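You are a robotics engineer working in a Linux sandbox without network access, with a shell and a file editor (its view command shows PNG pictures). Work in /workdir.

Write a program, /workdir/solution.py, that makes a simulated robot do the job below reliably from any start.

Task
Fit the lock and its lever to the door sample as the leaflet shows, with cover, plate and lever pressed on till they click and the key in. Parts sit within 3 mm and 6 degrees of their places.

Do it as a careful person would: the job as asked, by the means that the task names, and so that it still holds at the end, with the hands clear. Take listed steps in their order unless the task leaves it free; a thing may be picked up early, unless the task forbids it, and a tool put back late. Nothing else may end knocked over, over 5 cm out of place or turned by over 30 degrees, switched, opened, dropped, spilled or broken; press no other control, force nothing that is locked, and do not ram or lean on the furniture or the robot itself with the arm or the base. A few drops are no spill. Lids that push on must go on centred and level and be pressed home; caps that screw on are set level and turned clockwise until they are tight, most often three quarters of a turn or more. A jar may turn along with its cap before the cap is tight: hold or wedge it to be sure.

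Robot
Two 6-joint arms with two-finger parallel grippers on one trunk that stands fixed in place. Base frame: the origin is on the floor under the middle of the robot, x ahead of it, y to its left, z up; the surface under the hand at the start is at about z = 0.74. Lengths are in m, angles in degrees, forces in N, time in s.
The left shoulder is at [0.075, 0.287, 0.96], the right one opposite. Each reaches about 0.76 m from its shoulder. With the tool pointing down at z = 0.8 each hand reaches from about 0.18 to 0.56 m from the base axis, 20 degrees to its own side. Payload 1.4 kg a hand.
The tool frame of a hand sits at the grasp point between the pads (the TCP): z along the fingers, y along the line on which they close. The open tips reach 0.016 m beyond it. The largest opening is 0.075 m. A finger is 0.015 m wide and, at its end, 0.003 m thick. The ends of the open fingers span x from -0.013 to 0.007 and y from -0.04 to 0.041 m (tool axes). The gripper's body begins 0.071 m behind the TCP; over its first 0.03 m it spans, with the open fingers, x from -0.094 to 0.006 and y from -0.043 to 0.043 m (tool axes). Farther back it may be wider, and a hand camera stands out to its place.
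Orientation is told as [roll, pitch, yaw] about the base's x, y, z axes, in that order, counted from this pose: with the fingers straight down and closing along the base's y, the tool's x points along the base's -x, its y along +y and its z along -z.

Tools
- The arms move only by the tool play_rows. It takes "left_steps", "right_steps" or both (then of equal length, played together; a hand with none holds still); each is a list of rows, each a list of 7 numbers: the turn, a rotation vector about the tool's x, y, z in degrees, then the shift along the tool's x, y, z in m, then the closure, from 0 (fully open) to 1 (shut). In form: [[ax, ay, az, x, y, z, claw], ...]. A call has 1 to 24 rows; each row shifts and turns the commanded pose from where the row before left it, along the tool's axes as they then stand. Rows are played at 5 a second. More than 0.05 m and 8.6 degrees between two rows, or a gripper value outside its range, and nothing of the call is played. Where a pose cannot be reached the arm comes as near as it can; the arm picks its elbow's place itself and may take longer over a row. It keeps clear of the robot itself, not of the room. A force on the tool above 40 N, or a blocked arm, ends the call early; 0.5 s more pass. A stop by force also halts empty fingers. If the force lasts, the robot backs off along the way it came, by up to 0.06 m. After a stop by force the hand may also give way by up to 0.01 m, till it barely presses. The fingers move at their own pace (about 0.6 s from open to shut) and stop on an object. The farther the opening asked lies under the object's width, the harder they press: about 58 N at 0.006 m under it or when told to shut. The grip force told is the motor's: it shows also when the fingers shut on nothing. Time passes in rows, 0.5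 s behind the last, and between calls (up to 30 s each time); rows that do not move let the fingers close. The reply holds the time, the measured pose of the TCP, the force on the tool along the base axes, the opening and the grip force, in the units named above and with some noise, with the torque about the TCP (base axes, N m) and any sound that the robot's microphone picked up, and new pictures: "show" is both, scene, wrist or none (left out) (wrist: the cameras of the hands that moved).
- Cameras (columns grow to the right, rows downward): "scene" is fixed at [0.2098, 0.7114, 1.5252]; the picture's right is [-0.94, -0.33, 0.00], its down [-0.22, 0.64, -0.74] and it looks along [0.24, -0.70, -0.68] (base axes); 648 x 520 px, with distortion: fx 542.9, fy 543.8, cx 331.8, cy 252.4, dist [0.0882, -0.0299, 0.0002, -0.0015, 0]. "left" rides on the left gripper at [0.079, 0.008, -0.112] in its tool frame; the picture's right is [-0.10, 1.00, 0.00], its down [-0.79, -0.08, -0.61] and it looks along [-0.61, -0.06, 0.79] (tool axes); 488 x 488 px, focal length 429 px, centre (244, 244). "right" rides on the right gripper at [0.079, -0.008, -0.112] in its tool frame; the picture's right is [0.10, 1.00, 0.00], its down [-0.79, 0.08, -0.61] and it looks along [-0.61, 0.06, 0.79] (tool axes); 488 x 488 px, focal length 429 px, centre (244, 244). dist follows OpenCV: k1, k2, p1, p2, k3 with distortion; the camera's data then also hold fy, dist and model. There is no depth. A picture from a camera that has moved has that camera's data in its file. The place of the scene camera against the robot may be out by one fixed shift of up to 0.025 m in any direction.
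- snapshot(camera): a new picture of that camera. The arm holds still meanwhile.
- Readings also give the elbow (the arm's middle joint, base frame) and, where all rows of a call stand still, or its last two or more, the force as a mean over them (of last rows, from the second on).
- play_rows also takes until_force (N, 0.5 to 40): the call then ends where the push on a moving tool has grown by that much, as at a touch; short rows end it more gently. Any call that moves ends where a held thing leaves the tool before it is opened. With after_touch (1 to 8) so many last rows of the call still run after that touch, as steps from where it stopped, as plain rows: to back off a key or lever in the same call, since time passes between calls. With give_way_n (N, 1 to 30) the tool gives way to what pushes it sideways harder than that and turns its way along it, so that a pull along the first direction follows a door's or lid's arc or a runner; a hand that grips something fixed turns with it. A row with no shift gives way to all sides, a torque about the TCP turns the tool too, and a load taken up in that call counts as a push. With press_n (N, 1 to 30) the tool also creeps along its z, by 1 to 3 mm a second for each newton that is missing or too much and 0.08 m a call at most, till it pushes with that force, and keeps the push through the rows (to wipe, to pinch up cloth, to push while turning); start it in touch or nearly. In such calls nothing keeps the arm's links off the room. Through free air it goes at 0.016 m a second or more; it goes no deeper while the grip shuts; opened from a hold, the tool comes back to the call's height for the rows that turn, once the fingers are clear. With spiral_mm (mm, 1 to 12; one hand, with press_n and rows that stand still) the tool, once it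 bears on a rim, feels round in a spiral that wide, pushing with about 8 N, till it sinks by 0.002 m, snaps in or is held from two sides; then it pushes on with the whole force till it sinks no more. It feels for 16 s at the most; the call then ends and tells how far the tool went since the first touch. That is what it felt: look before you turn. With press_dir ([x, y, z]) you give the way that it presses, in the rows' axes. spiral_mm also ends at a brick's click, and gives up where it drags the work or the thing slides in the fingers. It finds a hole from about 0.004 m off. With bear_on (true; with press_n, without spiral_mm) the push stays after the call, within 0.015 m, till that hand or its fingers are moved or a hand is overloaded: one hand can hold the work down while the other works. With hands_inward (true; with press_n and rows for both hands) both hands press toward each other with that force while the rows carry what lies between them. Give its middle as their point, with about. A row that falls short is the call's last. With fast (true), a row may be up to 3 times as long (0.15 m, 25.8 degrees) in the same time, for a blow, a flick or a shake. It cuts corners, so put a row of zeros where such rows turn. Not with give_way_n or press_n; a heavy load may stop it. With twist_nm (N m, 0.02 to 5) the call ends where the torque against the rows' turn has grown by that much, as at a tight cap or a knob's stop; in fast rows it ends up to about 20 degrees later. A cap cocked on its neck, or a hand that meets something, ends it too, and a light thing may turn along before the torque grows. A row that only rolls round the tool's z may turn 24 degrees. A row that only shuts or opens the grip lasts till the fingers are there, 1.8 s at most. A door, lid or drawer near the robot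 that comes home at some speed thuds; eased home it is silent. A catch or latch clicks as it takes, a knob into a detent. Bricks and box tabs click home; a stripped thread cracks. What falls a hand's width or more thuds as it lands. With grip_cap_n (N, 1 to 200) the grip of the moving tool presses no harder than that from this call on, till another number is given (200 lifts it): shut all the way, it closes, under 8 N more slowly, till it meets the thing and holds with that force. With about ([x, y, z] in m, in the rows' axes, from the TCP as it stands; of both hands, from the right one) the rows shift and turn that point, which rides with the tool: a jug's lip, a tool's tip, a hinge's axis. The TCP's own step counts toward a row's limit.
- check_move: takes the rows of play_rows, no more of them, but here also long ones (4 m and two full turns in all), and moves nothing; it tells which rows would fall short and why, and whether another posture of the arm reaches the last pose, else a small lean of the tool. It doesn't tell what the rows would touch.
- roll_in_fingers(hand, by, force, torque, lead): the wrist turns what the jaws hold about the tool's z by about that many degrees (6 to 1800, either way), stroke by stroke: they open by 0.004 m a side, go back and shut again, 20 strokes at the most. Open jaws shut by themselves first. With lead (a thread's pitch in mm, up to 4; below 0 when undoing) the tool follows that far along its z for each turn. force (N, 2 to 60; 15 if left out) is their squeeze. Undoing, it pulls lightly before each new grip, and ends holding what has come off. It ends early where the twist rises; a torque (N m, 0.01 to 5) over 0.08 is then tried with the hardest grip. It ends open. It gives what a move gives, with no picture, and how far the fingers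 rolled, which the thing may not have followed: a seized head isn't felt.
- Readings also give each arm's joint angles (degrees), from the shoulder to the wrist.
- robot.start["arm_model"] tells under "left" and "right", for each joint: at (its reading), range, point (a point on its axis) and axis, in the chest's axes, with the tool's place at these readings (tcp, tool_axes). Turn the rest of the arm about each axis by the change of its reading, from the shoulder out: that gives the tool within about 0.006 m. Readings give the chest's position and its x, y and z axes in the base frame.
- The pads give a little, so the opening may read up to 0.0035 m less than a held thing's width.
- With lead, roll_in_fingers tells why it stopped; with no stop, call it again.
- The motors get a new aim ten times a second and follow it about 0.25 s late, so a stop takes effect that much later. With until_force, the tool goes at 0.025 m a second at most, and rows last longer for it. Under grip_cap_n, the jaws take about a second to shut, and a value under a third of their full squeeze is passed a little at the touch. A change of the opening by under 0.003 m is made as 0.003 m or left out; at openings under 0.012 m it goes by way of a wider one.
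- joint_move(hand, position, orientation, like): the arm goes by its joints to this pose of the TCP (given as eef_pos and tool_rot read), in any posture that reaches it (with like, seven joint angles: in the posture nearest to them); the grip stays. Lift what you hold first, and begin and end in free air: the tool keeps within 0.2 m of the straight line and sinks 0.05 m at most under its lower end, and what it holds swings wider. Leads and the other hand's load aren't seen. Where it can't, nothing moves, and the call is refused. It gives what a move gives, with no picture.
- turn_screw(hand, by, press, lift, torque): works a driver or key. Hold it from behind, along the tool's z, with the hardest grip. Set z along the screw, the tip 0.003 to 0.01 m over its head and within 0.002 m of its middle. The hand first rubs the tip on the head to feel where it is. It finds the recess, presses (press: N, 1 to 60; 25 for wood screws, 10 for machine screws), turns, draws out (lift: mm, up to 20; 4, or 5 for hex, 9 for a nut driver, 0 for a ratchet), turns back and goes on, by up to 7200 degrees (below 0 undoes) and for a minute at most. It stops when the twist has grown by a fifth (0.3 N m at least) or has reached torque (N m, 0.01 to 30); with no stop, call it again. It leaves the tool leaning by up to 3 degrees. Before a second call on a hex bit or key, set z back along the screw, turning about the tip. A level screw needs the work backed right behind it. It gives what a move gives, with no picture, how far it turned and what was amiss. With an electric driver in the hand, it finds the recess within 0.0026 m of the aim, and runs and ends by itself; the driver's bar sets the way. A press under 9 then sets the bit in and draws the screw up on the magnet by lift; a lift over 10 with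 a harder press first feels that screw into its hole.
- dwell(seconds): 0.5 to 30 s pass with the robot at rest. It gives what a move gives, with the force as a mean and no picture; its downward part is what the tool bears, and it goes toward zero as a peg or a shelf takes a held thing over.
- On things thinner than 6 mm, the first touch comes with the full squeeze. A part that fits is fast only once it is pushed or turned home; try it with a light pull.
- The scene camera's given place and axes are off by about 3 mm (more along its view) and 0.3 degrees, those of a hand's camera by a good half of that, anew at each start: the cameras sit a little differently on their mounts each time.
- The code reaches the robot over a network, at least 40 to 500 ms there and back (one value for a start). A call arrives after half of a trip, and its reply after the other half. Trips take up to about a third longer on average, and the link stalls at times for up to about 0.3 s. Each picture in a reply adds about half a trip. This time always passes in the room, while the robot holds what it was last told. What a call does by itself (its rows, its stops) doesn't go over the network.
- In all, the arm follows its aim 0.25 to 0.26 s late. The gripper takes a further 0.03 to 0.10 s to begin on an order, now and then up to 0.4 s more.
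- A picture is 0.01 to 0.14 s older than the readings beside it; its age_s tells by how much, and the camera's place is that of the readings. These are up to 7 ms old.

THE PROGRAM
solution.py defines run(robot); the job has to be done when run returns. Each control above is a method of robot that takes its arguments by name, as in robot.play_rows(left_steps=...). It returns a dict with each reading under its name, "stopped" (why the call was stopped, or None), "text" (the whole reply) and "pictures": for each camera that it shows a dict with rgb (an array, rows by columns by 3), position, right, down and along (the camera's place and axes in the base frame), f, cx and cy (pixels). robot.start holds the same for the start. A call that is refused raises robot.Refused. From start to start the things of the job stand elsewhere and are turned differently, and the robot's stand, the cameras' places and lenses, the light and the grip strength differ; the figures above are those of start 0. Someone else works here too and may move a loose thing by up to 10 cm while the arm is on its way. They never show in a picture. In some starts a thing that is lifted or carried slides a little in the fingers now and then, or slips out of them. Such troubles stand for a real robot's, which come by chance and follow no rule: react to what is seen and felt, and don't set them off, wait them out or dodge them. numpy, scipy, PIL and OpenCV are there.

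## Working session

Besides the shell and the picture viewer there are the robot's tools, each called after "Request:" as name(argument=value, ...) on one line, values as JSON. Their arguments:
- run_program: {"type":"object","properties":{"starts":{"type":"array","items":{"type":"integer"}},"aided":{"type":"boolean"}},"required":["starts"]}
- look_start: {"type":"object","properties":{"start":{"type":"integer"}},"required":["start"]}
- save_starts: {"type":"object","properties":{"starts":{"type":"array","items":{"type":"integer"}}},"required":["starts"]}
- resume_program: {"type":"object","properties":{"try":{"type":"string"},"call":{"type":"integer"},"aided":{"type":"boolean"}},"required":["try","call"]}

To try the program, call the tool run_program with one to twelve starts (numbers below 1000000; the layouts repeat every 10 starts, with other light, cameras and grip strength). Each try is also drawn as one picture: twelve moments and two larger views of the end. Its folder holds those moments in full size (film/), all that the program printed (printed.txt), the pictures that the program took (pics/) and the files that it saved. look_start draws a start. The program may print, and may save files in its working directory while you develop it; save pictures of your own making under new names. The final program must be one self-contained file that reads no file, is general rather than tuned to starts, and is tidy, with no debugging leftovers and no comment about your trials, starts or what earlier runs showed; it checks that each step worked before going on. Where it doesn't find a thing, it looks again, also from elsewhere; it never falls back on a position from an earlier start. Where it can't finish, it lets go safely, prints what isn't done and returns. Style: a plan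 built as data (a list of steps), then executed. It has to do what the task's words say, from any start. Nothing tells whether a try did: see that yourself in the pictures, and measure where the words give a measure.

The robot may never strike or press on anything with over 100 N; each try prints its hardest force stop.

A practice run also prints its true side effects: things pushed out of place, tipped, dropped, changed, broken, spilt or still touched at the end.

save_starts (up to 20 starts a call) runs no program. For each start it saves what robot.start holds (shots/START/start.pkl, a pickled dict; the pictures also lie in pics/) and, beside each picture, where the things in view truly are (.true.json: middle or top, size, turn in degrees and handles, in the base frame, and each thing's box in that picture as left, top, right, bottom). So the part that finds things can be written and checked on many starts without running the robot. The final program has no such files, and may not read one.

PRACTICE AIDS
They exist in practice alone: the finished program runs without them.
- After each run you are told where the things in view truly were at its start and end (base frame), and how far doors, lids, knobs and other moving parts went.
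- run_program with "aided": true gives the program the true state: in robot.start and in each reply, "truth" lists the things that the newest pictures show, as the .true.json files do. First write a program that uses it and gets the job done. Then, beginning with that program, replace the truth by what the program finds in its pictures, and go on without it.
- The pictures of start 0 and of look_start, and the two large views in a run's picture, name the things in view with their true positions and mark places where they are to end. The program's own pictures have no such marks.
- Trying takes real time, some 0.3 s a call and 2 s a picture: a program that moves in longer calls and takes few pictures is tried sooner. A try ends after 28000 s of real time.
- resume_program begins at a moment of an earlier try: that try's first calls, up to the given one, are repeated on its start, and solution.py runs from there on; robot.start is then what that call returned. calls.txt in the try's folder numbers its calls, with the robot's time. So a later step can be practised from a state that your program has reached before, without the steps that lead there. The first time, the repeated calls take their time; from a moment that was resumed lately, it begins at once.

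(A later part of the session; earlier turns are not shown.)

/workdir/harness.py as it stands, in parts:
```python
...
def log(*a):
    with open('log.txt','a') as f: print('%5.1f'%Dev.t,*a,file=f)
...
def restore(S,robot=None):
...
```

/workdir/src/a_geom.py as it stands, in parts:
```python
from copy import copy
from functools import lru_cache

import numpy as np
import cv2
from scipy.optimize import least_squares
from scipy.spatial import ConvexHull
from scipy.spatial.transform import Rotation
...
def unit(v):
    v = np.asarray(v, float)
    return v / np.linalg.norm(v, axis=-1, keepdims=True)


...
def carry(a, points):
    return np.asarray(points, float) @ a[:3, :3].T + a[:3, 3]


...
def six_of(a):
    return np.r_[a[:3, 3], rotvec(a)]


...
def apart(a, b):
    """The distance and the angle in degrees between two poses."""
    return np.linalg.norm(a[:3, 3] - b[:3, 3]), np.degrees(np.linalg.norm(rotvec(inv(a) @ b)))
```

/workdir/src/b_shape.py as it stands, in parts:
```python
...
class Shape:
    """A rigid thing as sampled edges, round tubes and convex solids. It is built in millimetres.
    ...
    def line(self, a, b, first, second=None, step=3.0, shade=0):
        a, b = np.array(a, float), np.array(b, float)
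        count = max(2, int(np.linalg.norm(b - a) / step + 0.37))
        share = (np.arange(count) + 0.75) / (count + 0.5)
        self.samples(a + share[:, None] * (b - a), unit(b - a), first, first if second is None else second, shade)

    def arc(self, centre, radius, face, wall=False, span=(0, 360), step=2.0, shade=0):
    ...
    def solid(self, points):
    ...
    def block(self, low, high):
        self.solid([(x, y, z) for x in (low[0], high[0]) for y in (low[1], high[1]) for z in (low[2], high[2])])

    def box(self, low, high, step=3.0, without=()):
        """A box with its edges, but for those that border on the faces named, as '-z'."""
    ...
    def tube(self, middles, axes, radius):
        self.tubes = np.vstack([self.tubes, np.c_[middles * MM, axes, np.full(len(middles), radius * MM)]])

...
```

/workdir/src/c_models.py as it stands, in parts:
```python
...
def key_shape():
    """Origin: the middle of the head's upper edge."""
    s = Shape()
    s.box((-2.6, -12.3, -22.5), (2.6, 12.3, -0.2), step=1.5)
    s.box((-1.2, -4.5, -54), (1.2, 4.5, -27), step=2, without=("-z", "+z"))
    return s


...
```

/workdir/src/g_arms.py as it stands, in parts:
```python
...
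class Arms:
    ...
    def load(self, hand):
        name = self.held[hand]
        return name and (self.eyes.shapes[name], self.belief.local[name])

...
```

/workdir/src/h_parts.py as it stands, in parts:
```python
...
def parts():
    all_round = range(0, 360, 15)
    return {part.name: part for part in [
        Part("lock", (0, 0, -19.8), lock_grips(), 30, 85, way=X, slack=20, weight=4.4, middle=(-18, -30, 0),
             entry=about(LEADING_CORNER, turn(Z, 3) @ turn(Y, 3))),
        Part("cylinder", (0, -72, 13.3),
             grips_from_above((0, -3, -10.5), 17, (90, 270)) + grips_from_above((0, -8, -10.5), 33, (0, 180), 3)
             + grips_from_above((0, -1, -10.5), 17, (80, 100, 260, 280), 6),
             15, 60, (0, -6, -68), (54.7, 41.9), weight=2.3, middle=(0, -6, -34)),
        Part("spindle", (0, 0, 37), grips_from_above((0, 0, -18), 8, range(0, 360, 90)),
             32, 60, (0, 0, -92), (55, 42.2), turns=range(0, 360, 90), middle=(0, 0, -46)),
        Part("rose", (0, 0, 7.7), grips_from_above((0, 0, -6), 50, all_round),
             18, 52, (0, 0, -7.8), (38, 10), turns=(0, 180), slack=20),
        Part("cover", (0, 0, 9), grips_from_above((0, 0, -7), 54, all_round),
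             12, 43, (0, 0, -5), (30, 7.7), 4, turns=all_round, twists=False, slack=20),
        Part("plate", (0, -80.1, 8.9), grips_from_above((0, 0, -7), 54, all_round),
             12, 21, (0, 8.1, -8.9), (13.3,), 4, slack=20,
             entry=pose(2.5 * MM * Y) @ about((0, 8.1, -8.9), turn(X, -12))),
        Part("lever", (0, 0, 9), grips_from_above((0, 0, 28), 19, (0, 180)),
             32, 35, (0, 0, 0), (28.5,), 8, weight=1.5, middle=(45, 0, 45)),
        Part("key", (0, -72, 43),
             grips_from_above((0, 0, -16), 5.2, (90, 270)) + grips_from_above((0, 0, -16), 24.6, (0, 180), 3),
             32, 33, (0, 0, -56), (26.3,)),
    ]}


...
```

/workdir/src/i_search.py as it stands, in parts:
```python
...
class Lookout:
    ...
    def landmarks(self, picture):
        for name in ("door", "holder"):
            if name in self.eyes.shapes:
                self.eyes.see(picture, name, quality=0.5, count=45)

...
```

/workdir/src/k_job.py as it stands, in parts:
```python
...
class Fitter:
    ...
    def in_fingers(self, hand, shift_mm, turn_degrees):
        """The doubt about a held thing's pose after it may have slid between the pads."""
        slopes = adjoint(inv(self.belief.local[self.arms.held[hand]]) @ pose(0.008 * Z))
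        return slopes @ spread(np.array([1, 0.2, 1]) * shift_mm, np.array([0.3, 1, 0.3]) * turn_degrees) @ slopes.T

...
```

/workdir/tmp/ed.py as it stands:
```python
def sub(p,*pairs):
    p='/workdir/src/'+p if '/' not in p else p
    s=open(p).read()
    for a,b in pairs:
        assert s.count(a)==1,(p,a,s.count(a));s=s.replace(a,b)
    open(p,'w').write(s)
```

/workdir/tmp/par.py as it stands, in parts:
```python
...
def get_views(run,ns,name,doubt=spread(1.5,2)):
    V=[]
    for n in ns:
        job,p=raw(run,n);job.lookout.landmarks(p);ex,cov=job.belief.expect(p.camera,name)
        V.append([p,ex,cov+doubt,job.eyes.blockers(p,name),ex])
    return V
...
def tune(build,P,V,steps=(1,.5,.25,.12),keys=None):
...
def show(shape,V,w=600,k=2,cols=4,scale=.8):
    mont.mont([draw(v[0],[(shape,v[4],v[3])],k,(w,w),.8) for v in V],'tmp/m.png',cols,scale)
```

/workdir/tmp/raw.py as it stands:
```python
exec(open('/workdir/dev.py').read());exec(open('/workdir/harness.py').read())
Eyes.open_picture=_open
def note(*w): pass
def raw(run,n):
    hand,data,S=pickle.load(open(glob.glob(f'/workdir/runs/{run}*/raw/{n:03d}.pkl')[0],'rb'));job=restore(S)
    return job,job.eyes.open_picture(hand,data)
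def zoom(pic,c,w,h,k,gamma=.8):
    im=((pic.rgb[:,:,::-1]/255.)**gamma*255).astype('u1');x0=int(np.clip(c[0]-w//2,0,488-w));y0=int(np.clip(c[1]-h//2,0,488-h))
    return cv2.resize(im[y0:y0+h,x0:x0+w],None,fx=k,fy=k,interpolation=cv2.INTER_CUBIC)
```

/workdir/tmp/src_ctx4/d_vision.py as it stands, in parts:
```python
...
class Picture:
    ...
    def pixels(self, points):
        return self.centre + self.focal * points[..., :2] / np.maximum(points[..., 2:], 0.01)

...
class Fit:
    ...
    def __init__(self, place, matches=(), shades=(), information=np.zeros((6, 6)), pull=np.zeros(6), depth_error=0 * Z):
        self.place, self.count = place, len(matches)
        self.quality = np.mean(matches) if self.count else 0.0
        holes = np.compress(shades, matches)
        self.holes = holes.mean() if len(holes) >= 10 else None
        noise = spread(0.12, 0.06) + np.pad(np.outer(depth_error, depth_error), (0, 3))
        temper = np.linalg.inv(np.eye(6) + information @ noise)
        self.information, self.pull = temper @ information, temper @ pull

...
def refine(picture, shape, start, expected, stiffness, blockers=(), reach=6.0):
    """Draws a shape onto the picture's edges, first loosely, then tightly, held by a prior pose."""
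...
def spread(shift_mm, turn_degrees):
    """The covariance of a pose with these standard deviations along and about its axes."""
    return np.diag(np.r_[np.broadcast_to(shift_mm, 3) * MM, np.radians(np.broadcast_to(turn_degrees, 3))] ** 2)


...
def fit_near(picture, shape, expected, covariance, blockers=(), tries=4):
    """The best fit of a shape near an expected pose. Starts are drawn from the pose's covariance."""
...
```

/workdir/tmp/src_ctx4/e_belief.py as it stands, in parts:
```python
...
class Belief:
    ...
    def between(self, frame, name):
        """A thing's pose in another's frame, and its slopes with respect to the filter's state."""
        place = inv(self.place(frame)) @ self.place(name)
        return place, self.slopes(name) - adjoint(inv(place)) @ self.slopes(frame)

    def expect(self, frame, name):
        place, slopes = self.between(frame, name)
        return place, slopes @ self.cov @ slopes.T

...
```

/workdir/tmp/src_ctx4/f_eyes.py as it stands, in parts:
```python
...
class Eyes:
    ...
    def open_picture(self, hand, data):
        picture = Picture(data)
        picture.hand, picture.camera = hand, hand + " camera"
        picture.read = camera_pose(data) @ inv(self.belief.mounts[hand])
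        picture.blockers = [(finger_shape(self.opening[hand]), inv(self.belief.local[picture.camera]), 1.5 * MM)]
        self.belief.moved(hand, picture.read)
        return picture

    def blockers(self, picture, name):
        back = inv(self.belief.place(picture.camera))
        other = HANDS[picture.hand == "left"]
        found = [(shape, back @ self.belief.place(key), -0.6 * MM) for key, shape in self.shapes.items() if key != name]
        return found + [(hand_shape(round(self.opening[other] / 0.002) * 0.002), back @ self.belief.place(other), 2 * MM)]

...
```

View /workdir/tmp/m.png

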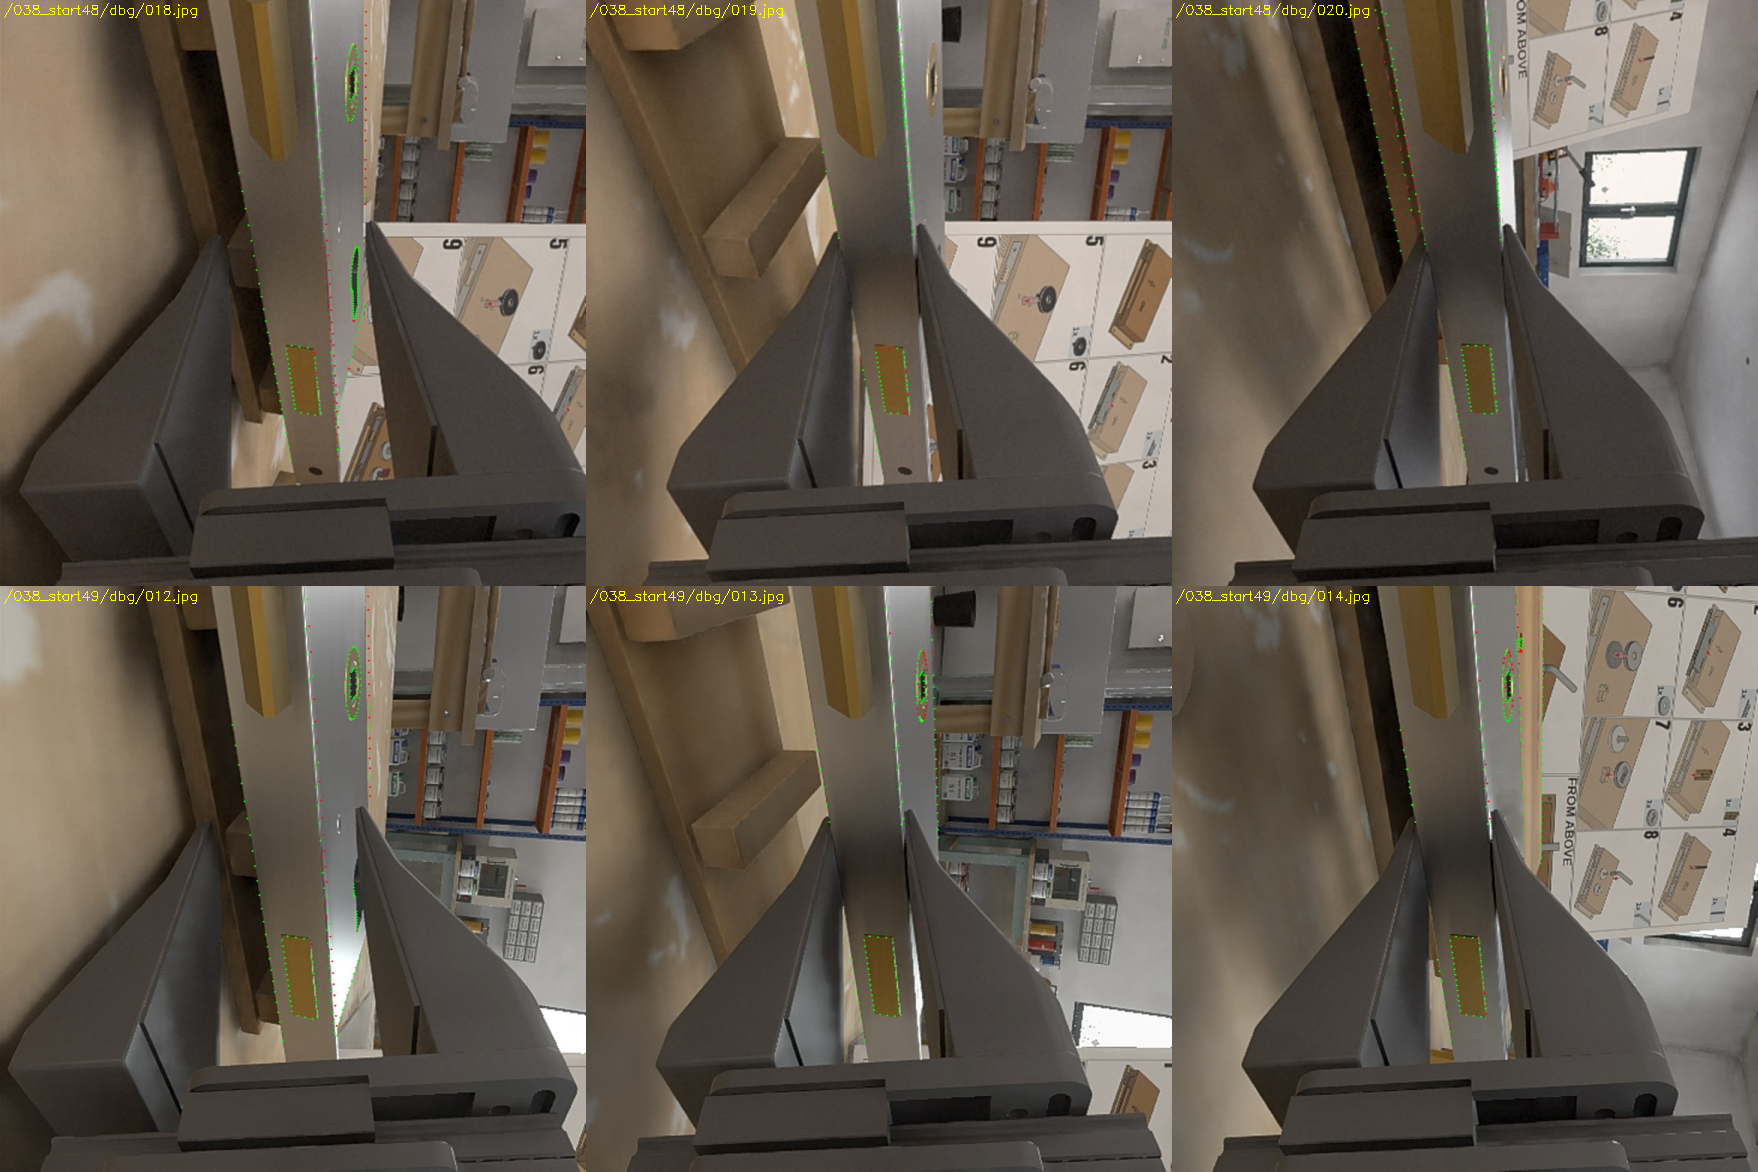

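```bash
cd /workdir && cat tmp/par.py; cat tmp/p1.py; cat dev.py; cat > tmp/t.py <<'E'
exec(open('/workdir/tmp/raw.py').read())
ims=[]
for r,n in (('038_start44',71),('038_start44',77),('038_start45',0),('038_start47',0)):
  if not n:
    n=[int(l.split()[2]) for l in open(f'runs/{r}/log.txt') if 'pic' in l and ' key ' in l][3];print(n)
  job,p=raw(r,n);c=p.pixels(carry(job.belief.between(p.camera,'key')[0],[(0,0,-.028)]))[0]
  ims.append(zoom(p,c,100,170,5))
cv2.imwrite('tmp/m.png',np.hstack(ims))
E
python tmp/t.py
```

```text
exec(open('/workdir/tmp/raw.py').read())
def get_views(run,ns,name,doubt=spread(1.5,2)):
    V=[]
    for n in ns:
        job,p=raw(run,n);job.lookout.landmarks(p);ex,cov=job.belief.expect(p.camera,name)
        V.append([p,ex,cov+doubt,job.eyes.blockers(p,name),ex])
    return V
def score(shape,V,update=False):
    tot=0;n=0
    for v in V:
        f=refine(v[0],shape,v[4],v[1],np.linalg.inv(v[2]),v[3],3.)
        if update:
            g=fit_near(v[0],shape,v[1],v[2],v[3],6)
            if g.quality>f.quality: f=g
            v[4]=f.place
        tot+=f.quality;n+=1
    return tot/n
def tune(build,P,V,steps=(1,.5,.25,.12),keys=None):
    for st in steps:
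        best=score(build(**P),V,True);best=score(build(**P),V)
        for k in keys or P:
            for sg in (1,-1):
                while True:
                    Q=dict(P);Q[k]=round(Q[k]+sg*st,2);s=score(build(**Q),V)
                    if s>best+1e-4: best,P=s,Q
                    else: break
        print(st,'%.3f'%best,P,flush=True)
    return P
def show(shape,V,w=600,k=2,cols=4,scale=.8):
    mont.mont([draw(v[0],[(shape,v[4],v[3])],k,(w,w),.8) for v in V],'tmp/m.png',cols,scale)
exec(open('/workdir/tmp/par.py').read())
def build(r=9.5,rb=9.5,seam=33,H=50.5,R=11,end=121,z0=0):
    s=Shape()
    s.arc((0,0,z0),r,-Z,wall=True,step=1.2)
    s.rod((0,0,z0),(0,0,H-R),r)
    out=unit(np.c_[np.cos(np.arange(40)*np.pi/20),np.sin(np.arange(40)*np.pi/20),np.zeros(40)])
    s.samples(r*out+seam*Z,np.cross(Z,out),out,out)
    a=np.radians(np.arange(4.5,90,9))[:,None];s.tube((R,0,H-R)+R*(np.sin(a)*Z-np.cos(a)*X),np.cos(a)*Z+np.sin(a)*X,rb)
    s.rod((R,0,H),(end,0,H),rb,step=4)
    s.arc((end,0,H),rb,X,wall=True,step=1.2)
    s.solid([(x,y,z) for y in (-7,7) for x,z in ((-5,H-R),(5,H-R),(R,H-5),(R,H+5),(0,H-1))])
    return s
V=get_views('032',range(59,73),'lever')
P=tune(build,dict(r=9.5,rb=9.5,seam=33,H=50.5,R=11,end=121),V)
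show(build(**P),V)
for v in V: print(np.round(six_of(inv(v[1])@v[4])*np.r_[[1e3]*3,[57.3]*3],1))
import glob,pickle,sys,json,time
for _f in sorted(glob.glob('/workdir/src/*.py')): exec(compile(open(_f).read(),_f,'exec'))
sys.path.insert(0,'/workdir');import mont
np.set_printoptions(precision=2,suppress=True,linewidth=200)
def draw(pic,items,k=2,crop=None,gamma=1.0):
    im=cv2.resize((((pic.rgb[:,:,::-1]/255.)**gamma)*255).astype('u1'),None,fx=k,fy=k,interpolation=cv2.INTER_CUBIC);U=[]
    for it in items:
        P,u,n,sh=pic.project(it[0],it[1],it[2] if len(it)>2 else ())
        if not len(u): continue
        o,s=pic.crossings(u,n,sh,3);g=(s*np.exp(-.5*(o/.7)**2)).max(1);U.append(u)
        for a,gg in zip(u,g): cv2.circle(im,tuple(((a+.5)*k*8-4).astype(int)),8,(0,255,0) if gg>.4 else (0,0,255),-1,cv2.LINE_AA,3)
    if crop:
        c=((U[0].min(0)+U[0].max(0))/2*k).astype(int) if U else np.array([244*k,200*k]);x0=np.clip(c[0]-crop[0]//2,0,488*k-crop[0]);y0=np.clip(c[1]-crop[1]//2,0,488*k-crop[1])
        return im[y0:y0+crop[1],x0:x0+crop[0]]
    return im
def truth(s):
    d={}
    for ss in (s%10,s%10+10):
      for c in ['scene','left','right']:
        for t in json.load(open(f'/workdir/shots/{ss}/pics/000_{c}.true.json'))['things']: d[t['name']]=t
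    return d

69
67
```

View /workdir/tmp/m.png

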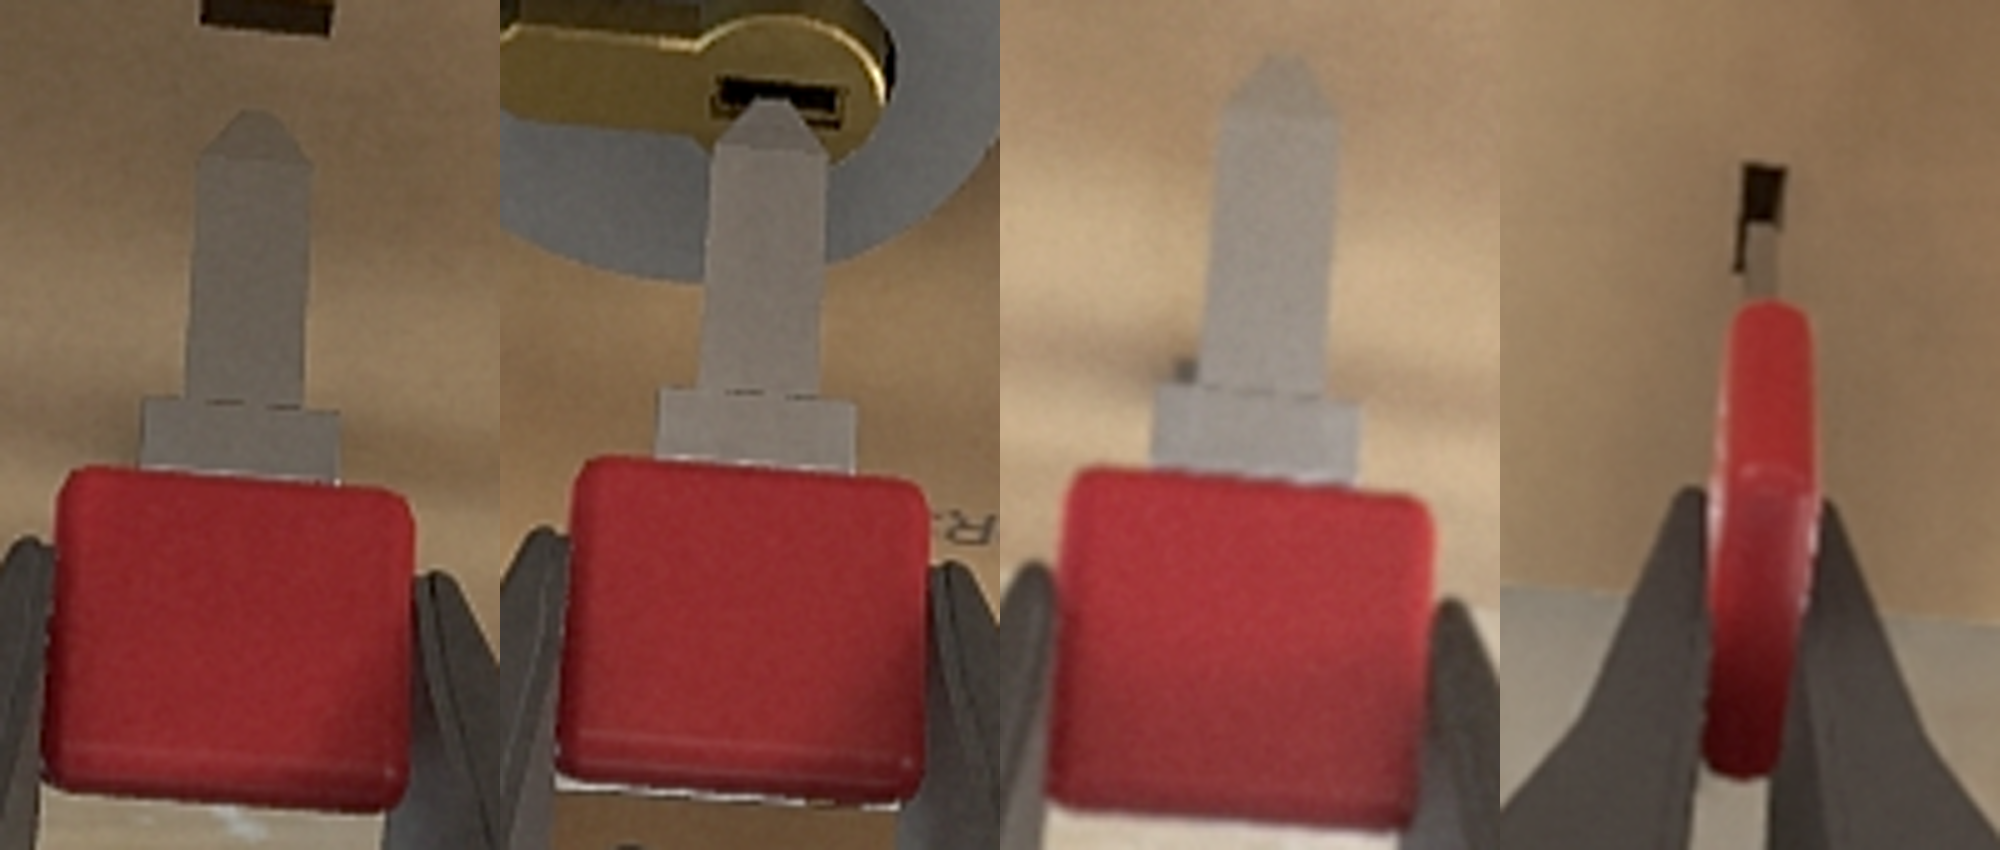

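```bash
cd /workdir && cat > tmp/p2.py <<'E'
exec(open('/workdir/tmp/par.py').read())
def build(a=3,b=12.5,h=24,r=2,top=0,sw=7,sz=30,t=1.2,bw=4.5,tz=51,L=56,tw=1.5):
    s=Shape()
    low,high=np.array([-a+r,-b+r,-h+r]),np.array([a-r,b-r,top-r])
    corners=np.array([(x,y,z) for x in (low[0],high[0]) for y in (low[1],high[1]) for z in (low[2],high[2])])
    for i,j in ((0,1),(2,3),(4,5),(6,7),(0,2),(1,3),(4,6),(5,7),(0,4),(1,5),(2,6),(3,7)):
        n=max(1,int(np.linalg.norm(corners[j]-corners[i])/1.2));sh=(np.arange(n)[:,None]+.5)/n
        s.tube(corners[i]+sh*(corners[j]-corners[i]),np.tile(unit(corners[j]-corners[i]),(n,1)),r)
    ball=unit([(x,y,z) for x in (-1,0,1) for y in (-1,0,1) for z in (-1,0,1) if x or y or z])
    s.solid((corners[:,None]+r*ball).reshape(-1,3))
    out=[(sw,-h),(sw,-sz),(bw,-sz),(bw,-tz),(tw,-L),(-tw,-L),(-bw,-tz),(-bw,-sz),(-sw,-sz),(-sw,-h)]
    for (y0,z0),(y1,z1) in zip(out,out[1:]):
        n=unit((0,z0-z1,y1-y0))
        for side in (-1,1): s.line((side*(t if z0>-L else .5),y0,z0),(side*(t if z1>-L else .5),y1,z1),side*X,n,1.2)
    s.block((-t,-sw,-sz),(t,sw,-h));s.solid([(sd*(t if z>-L else .5),y,z) for y,z in out[2:8] for sd in (-1,1)])
    return s
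V=get_views('032',range(73,83),'key',spread(.2,.7))
for r,ns in (('038_start44',(68,69,70)),('038_start45',(66,67,68)),('038_start47',(63,64,65))):
  V+=get_views(r,ns,'key',spread(.3,.7))
for r,n in (('038_start44',71),('038_start45',69)):
  W=get_views(r,(n,),'key',spread(0,0))[0];W[2]=spread(1,2);V+=[W,W]
P=tune(build,dict(a=3,b=12.5,h=24,r=2,top=0,sw=7,sz=30,t=1.2,bw=4.5,tz=51,tw=1.5),V,(.5,.25,.12))
show(build(**P),V[:10:2]+V[10::2],300,3,4,1.3)
for v in V: print(np.round(six_of(inv(v[1])@v[4])*np.r_[[1e3]*3,[57.3]*3],1), refine(v[0],build(**P),v[4],v[1],np.linalg.inv(v[2]),v[3],3.))
E
time python tmp/p2.py
```

```text
0.5 0.801 {'a': 2.5, 'b': 12.5, 'h': 24, 'r': 2.5, 'top': 0.5, 'sw': 7, 'sz': 30.5, 't': 0.7, 'bw': 4.5, 'tz': 51.5, 'tw': 1.5}
0.25 0.804 {'a': 2.5, 'b': 12.5, 'h': 24, 'r': 2.5, 'top': 0.5, 'sw': 7, 'sz': 30.5, 't': 0.7, 'bw': 4.25, 'tz': 51.5, 'tw': 1.5}
0.12 0.805 {'a': 2.5, 'b': 12.5, 'h': 23.88, 'r': 2.5, 'top': 0.62, 'sw': 7, 'sz': 30.5, 't': 0.7, 'bw': 4.37, 'tz': 51.5, 'tw': 1.5}
[-0.3 -0.2  0.6 -1.3 -1.8 -0.8] 0.74/192
[ 0.2 -0.4 -0.   0.8  0.1  1.4] 0.85/142
[ 1.  -0.2 -0.5  0.7 -2.1  1.8] 0.78/143
[ 1.2 -0.3 -1.  -0.3  2.2 -0.1] 0.79/138
[ 0.4 -0.7 -1.2 -0.4 -2.9 -1.1] 0.86/142
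[-0.2 -0.5 -0.2 -0.3 -0.6 -0.5] 0.86/143
[-0.3  0.4  0.  -1.7 -0.9 -0.8] 0.82/143
[-0.4 -0.6 -0.3 -0.7 -0.3 -1.8] 0.88/143
[ 0.   0.4  0.2 -1.4 -0.2  1.3] 0.72/177
[ 0.4 -0.1  0.1 -0.4  0.3 -0.4] 0.85/138
[ 0.4 -0.7 -0.2 -0.3  1.4 -0.5] 0.88/142
[ 0.3 -0.  -0.   0.5  1.2  0.1] 0.91/138
[-0.2  0.2  0.6  0.1 -0.   0.3] 0.91/138
[ 1.  -0.7 -1.3 -0.2 -0.5  0.1] 0.80/138
[ 0.6 -0.  -0.1 -0.   0.   0.1] 0.82/138
[-0.  -0.   0.3  0.1 -0.9  0.3] 0.85/138
[ 0.1 -0.3  0.2 -0.4  2.2  0.9] 0.62/198
[ 0.  -0.1  0.  -0.1 -1.  -0. ] 0.74/200
[-0.3  1.5 -0.1  1.1  0.  -0.8] 0.63/196
[ 0.6 -0.6  0.2 -0.3  0.9 -0.2] 0.84/122
[ 0.6 -0.6  0.2 -0.3  0.9 -0.2] 0.84/122
[ 0.  -0.2  0.2  0.5 -0.6  0.7] 0.76/130
[ 0.  -0.2  0.2  0.5 -0.6  0.7] 0.76/130/workdir/src/a_geom.py:18: RuntimeWarning: invalid value encountered in divide
  return v / np.linalg.norm(v, axis=-1, keepdims=True)

real	0m36.362s
user	0m37.492s
sys	0m0.438s
```

View /workdir/tmp/m.png

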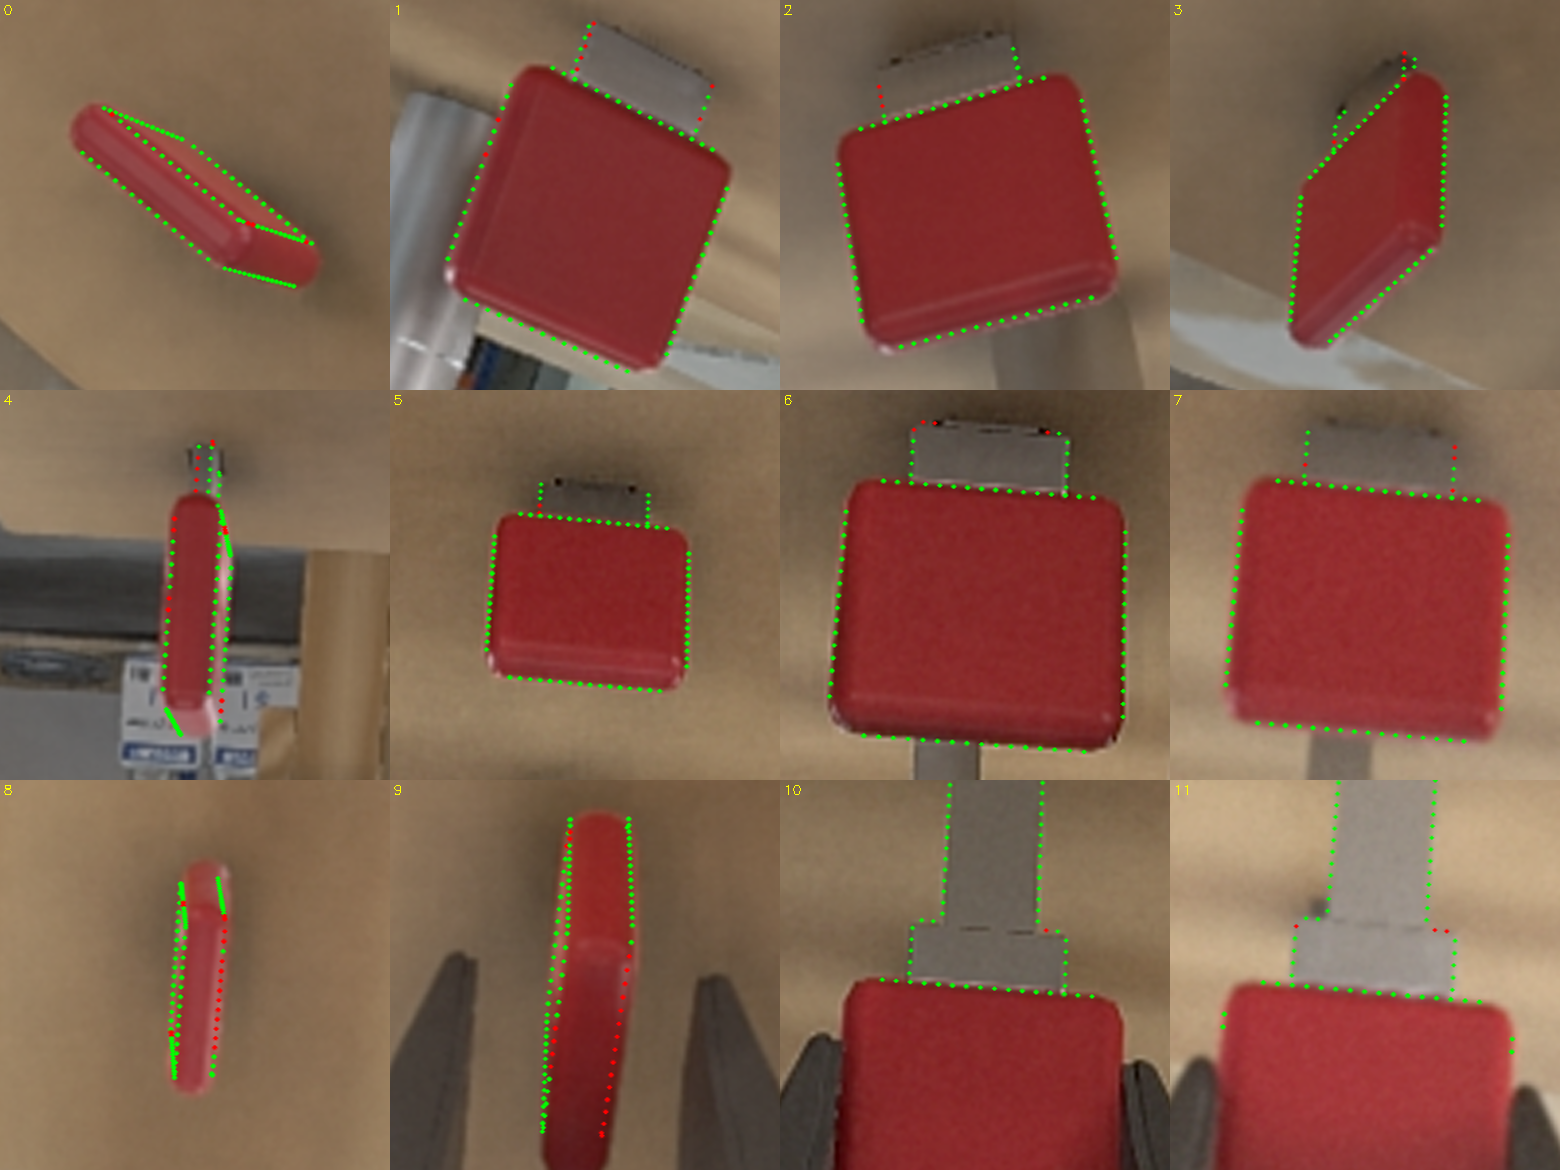

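```bash
cd /workdir && sed -i 's/n=max(1,int/n=max(3,int/; s/^P=tune.*/P=tune(build,dict(a=3,b=12.5,h=24,r=2,top=0,sw=7,sz=30,t=1.2,bw=4.5,tz=51,tw=1.5),V,(.25,.12),keys=["a","b","h","r","top","sw","sz","bw","tz"])/' tmp/p2.py && python tmp/p2.py | head -26
```

```text
0.25 0.785 {'a': 2.75, 'b': 12.5, 'h': 23.75, 'r': 2.25, 'top': 0.25, 'sw': 7, 'sz': 30, 't': 1.2, 'bw': 4.25, 'tz': 51.5, 'tw': 1.5}
0.12 0.796 {'a': 2.75, 'b': 12.38, 'h': 23.63, 'r': 2.25, 'top': 0.13, 'sw': 7, 'sz': 29.76, 't': 1.2, 'bw': 4.25, 'tz': 51.38, 'tw': 1.5}
[-0.  -0.1 -0.3  0.7 -0.2 -0.1] 0.79/102
[ 0.4  0.1 -0.2 -0.1  0.  -0.3] 0.81/91
[ 1.  -0.4 -0.3  0.2  0.5 -0.4] 0.74/121
[ 1.  -0.2 -0.8 -0.3  0.7 -0.1] 0.79/102
[ 0.7 -0.7 -1.3 -0.4 -2.9 -0.9] 0.85/108
[-0.7 -0.3  0.   0.5  0.7  2. ] 0.83/108
[ 0.  -0.3 -0.5 -1.7 -1.3  0.5] 0.78/86
[-0.6 -0.2  0.   0.4  0.7  0.6] 0.82/108
[-0.1  0.  -0.4 -1.   0.3  0.8] 0.74/106
[-0.1 -0.2 -1.1 -0.6  1.2 -0.2] 0.80/101
[ 0.4 -0.7 -0.3 -0.   0.2 -0.1] 0.87/123
[ 0.4 -0.1 -0.1  0.6  0.4  0.2] 0.89/122
[-0.2  0.2  0.6  0.3 -0.2  0.4] 0.87/121
[ 1.2 -0.7 -1.5 -0.1 -1.1  0.1] 0.81/122
[ 0.6 -0.  -0.1  0.  -0.1  0.2] 0.82/122
[-0.1 -0.1  0.5  0.3  0.   0.4] 0.80/137
[ 0.2 -0.1  0.  -0.6  0.1  0. ] 0.69/108
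[ 0.4 -0.3  0.8 -0.5 -0.6 -0. ] 0.79/105
[ 0.1 -0.3  0.  -0.3  0.5 -0.2] 0.71/104
[ 0.5 -0.7  0.3 -0.2  0.8 -0.2] 0.82/94
[ 0.5 -0.7  0.3 -0.2  0.8 -0.2] 0.82/94
[ 0.7 -0.2  0.3  0.4  2.3  0.9] 0.74/119
[ 0.7 -0.2  0.3  0.4  2.3  0.9] 0.74/119
```

View /workdir/tmp/m.png

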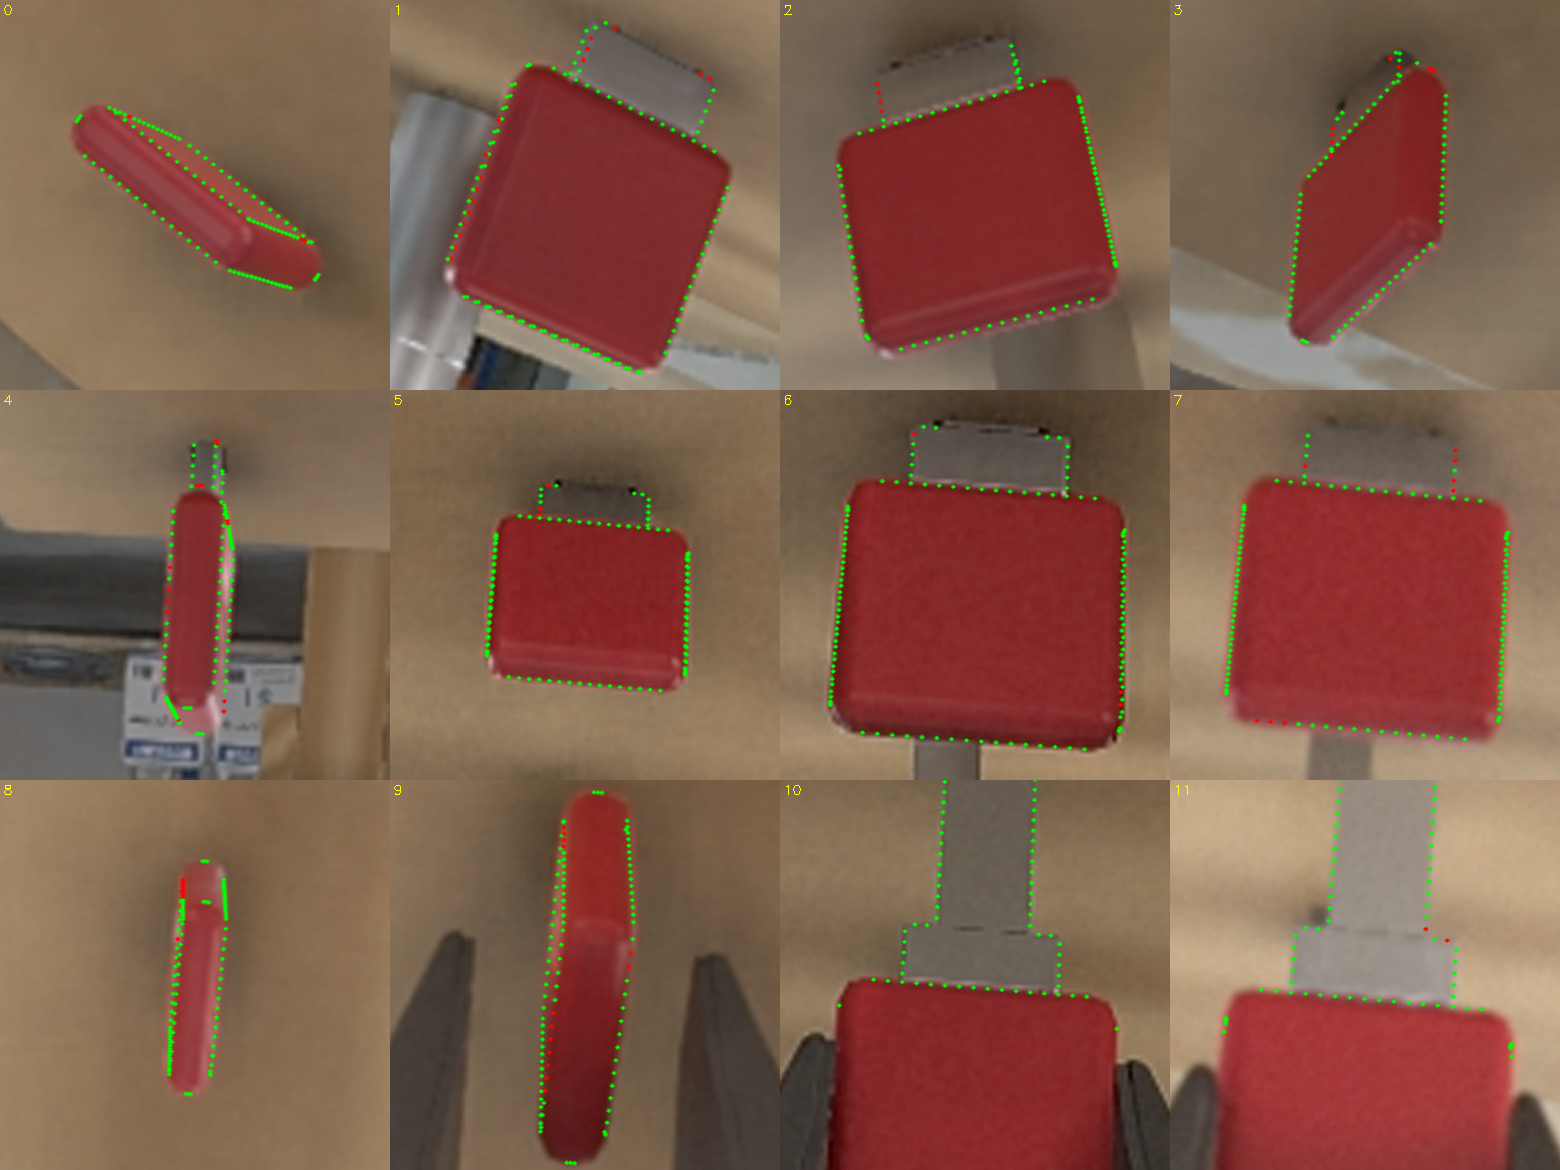

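```bash
cd /workdir
cat > tmp/e1.py <<'E'
exec(open('/workdir/tmp/ed.py').read())
sub('src/c_models.py',
('''    s.box((-2.6, -12.3, -22.5), (2.6, 12.3, -0.2), step=1.5)
    s.box((-1.2, -4.5, -54), (1.2, 4.5, -27), step=2, without=("-z", "+z"))
''','''    corners = np.array(list(product((-0.65, 0.65), (-10.25, 10.25), (-21.6, -2.1))))
    for a, b in combinations(corners, 2):
        if np.count_nonzero(a - b) == 1:
            s.outline(a, b, 2.2, 1.3)
    s.solid((corners[:, None] + 2.2 * unit([v for v in product((-1, 0, 1), repeat=3) if any(v)])).reshape(-1, 3))
    half = [(1.2, 7, -23.8), (1.2, 7, -30), (1.2, 4.3, -30), (1.2, 4.3, -51.3), (0.5, 1.5, -56)]
    blade = np.array(half + [(x, -y, z) for x, y, z in half[::-1]])
    for a, b in zip(blade, blade[1:]):
        for side in (-1, 1):
            s.line(a * (side, 1, 1), b * (side, 1, 1), side * X, unit(np.cross(X, b - a)), 1.3)
    s.block((-1.2, -7, -30), (1.2, 7, -23.8))
    s.solid(np.vstack([blade[2:8], blade[2:8] * (-1, 1, 1)]))
'''))
sub('src/a_geom.py',('from functools import lru_cache\n','from functools import lru_cache\nfrom itertools import combinations, product\n'),('from scipy.optimize import least_squares\n',''))
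sub('src/b_shape.py',
('''            count = max(2, int(np.linalg.norm(b - a) / step + 0.37))
            share = (np.arange(count)[:, None] + 0.75) / (count + 0.5)
            self.tube(a + share * (b - a), np.tile(axis, (count, 1)), radius)
''','''            self.outline(a, b, radius, step)

    def outline(self, a, b, radius, step):
        count = max(3, int(np.linalg.norm(b - a) / step + 0.37))
        share = (np.arange(count)[:, None] + 0.75) / (count + 0.5)
        self.tube(a + share * (b - a), np.tile(unit(b - a), (count, 1)), radius)
'''))
sub('src/d_vision.py',
('''        holes = np.compress(shades, matches)
''','''        self.merit = self.count * (self.quality - 0.35)
        holes = np.compress(shades, matches)
'''))
sub('src/h_parts.py',('(0, -72, 43)','(0, -72, 43.3)'),('(26.3,)','(26,)'),('5.2, (90','5.7, (90'),('24.6, (0','24.9, (0'))
E
python tmp/e1.py; grep -c least_squares src/*.py | grep -v ":0"; cat > tmp/t.py <<'E'
exec(open('/workdir/tmp/raw.py').read())
import os
for d in sorted(glob.glob('runs/03[78]_start*')):
  for f in sorted(glob.glob(d+'/raw/*.pkl')):
    hand,data,S=pickle.load(open(f,'rb'));name=S['a']['held'][hand]
    if not name: continue
    job=restore(S);p=job.eyes.open_picture(hand,data);job.lookout.landmarks(p);E=job.eyes
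    ex,cov=job.belief.expect(p.camera,name);bl=E.blockers(p,name)
    F=[]
    for k,w in enumerate((spread(.5,.3),job.in_fingers(hand,2.5,3),job.in_fingers(hand,6,10))):
      F.append(fit_near(p,E.shapes[name],ex,2*cov+w,bl,7 if k else 4))
      if F[0].quality>.7: break
    if len(F)>1 and max(x.merit for x in F)>F[0].merit+3 or F[0].quality<.55: print(d[-2:],f[-7:-4],name,*['%s m%.0f %.1fmm %.0fd|'%(x,x.merit,apart(ex,x.place)[0]*1e3,apart(ex,x.place)[1]) for x in F])
E
python tmp/t.py 2>&1 | head -70
```

```text
40 010 lock 0.52/146 m25 4.2mm 4d| 0.53/148 m27 4.5mm 4d| 0.45/154 m15 5.7mm 2d|
40 011 lock 0.50/145 m22 1.3mm 1d| 0.58/143 m33 2.7mm 3d| 0.75/96 m38 12.5mm 12d|
40 043 cover 0.59/117 m28 0.7mm 2d| 0.71/117 m42 0.3mm 3d| 0.71/116 m41 0.3mm 3d|
41 009 lock 0.62/143 m38 3.3mm 3d| 0.62/142 m38 3.5mm 3d| 0.75/103 m41 13.2mm 13d|
42 028 lock 0.64/129 m38 0.8mm 0d| 0.65/129 m39 1.0mm 0d| 0.84/84 m42 14.4mm 11d|
42 067 plate 0.64/134 m39 0.3mm 2d| 0.68/133 m44 1.2mm 4d| 0.72/125 m46 1.1mm 4d|
43 013 lock 0.59/143 m34 3.6mm 3d| 0.63/143 m39 4.7mm 3d| 0.62/143 m39 4.8mm 3d|
43 021 cylinder 0.54/175 m33 1.1mm 1d| 0.53/175 m32 1.1mm 1d| 0.54/176 m34 1.1mm 1d|
44 064 lever 0.41/106 m7 2.1mm 0d| 0.81/120 m55 4.1mm 8d| 0.82/92 m44 4.3mm 7d|
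44 076 key 0.68/93 m31 2.4mm 0d| 0.78/90 m39 3.5mm 4d| 0.79/89 m39 2.8mm 5d|
44 082 key 0.70/93 m32 3.3mm 1d| 0.79/90 m40 2.7mm 5d| 0.80/89 m40 2.5mm 6d|
44 085 key 0.70/93 m32 2.5mm 1d| 0.82/90 m42 2.5mm 6d| 0.82/89 m42 2.3mm 6d|
45 070 key 0.66/114 m35 0.9mm 4d| 0.68/114 m38 1.9mm 5d| 0.68/114 m38 2.2mm 6d|
45 071 key 0.64/108 m31 0.5mm 1d| 0.67/121 m39 4.2mm 7d| 0.70/116 m41 5.3mm 9d|
45 072 key 0.64/108 m31 1.3mm 2d| 0.68/105 m35 3.2mm 4d| 0.70/116 m41 6.7mm 10d|
46 012 lock 0.51/147 m24 4.0mm 3d| 0.51/147 m24 4.0mm 3d| 0.79/96 m42 13.1mm 14d|
47 066 key 0.66/74 m23 0.7mm 0d| 0.69/80 m27 3.2mm 4d| 0.81/60 m28 8.9mm 11d|
47 067 key 0.70/75 m26 2.0mm 2d| 0.71/75 m27 3.8mm 3d| 0.76/72 m30 8.4mm 2d|
48 019 lock 0.63/150 m43 2.0mm 2d| 0.67/148 m47 3.5mm 2d| 0.77/122 m51 13.8mm 12d|
48 020 lock 0.67/105 m34 0.4mm 0d| 0.70/102 m35 5.0mm 0d| 0.83/98 m47 6.4mm 1d|
48 022 lock 0.46/104 m12 0.5mm 1d| 0.41/98 m6 2.1mm 1d| 0.75/79 m31 20.8mm 18d|
48 024 lock 0.47/68 m8 0.1mm 0d| 0.63/79 m22 9.7mm 7d| 0.85/71 m35 16.7mm 18d|
49 071 key 0.69/31 m11 1.9mm 0d| 0.76/37 m15 3.9mm 1d| 0.76/47 m19 6.7mm 3d|
```

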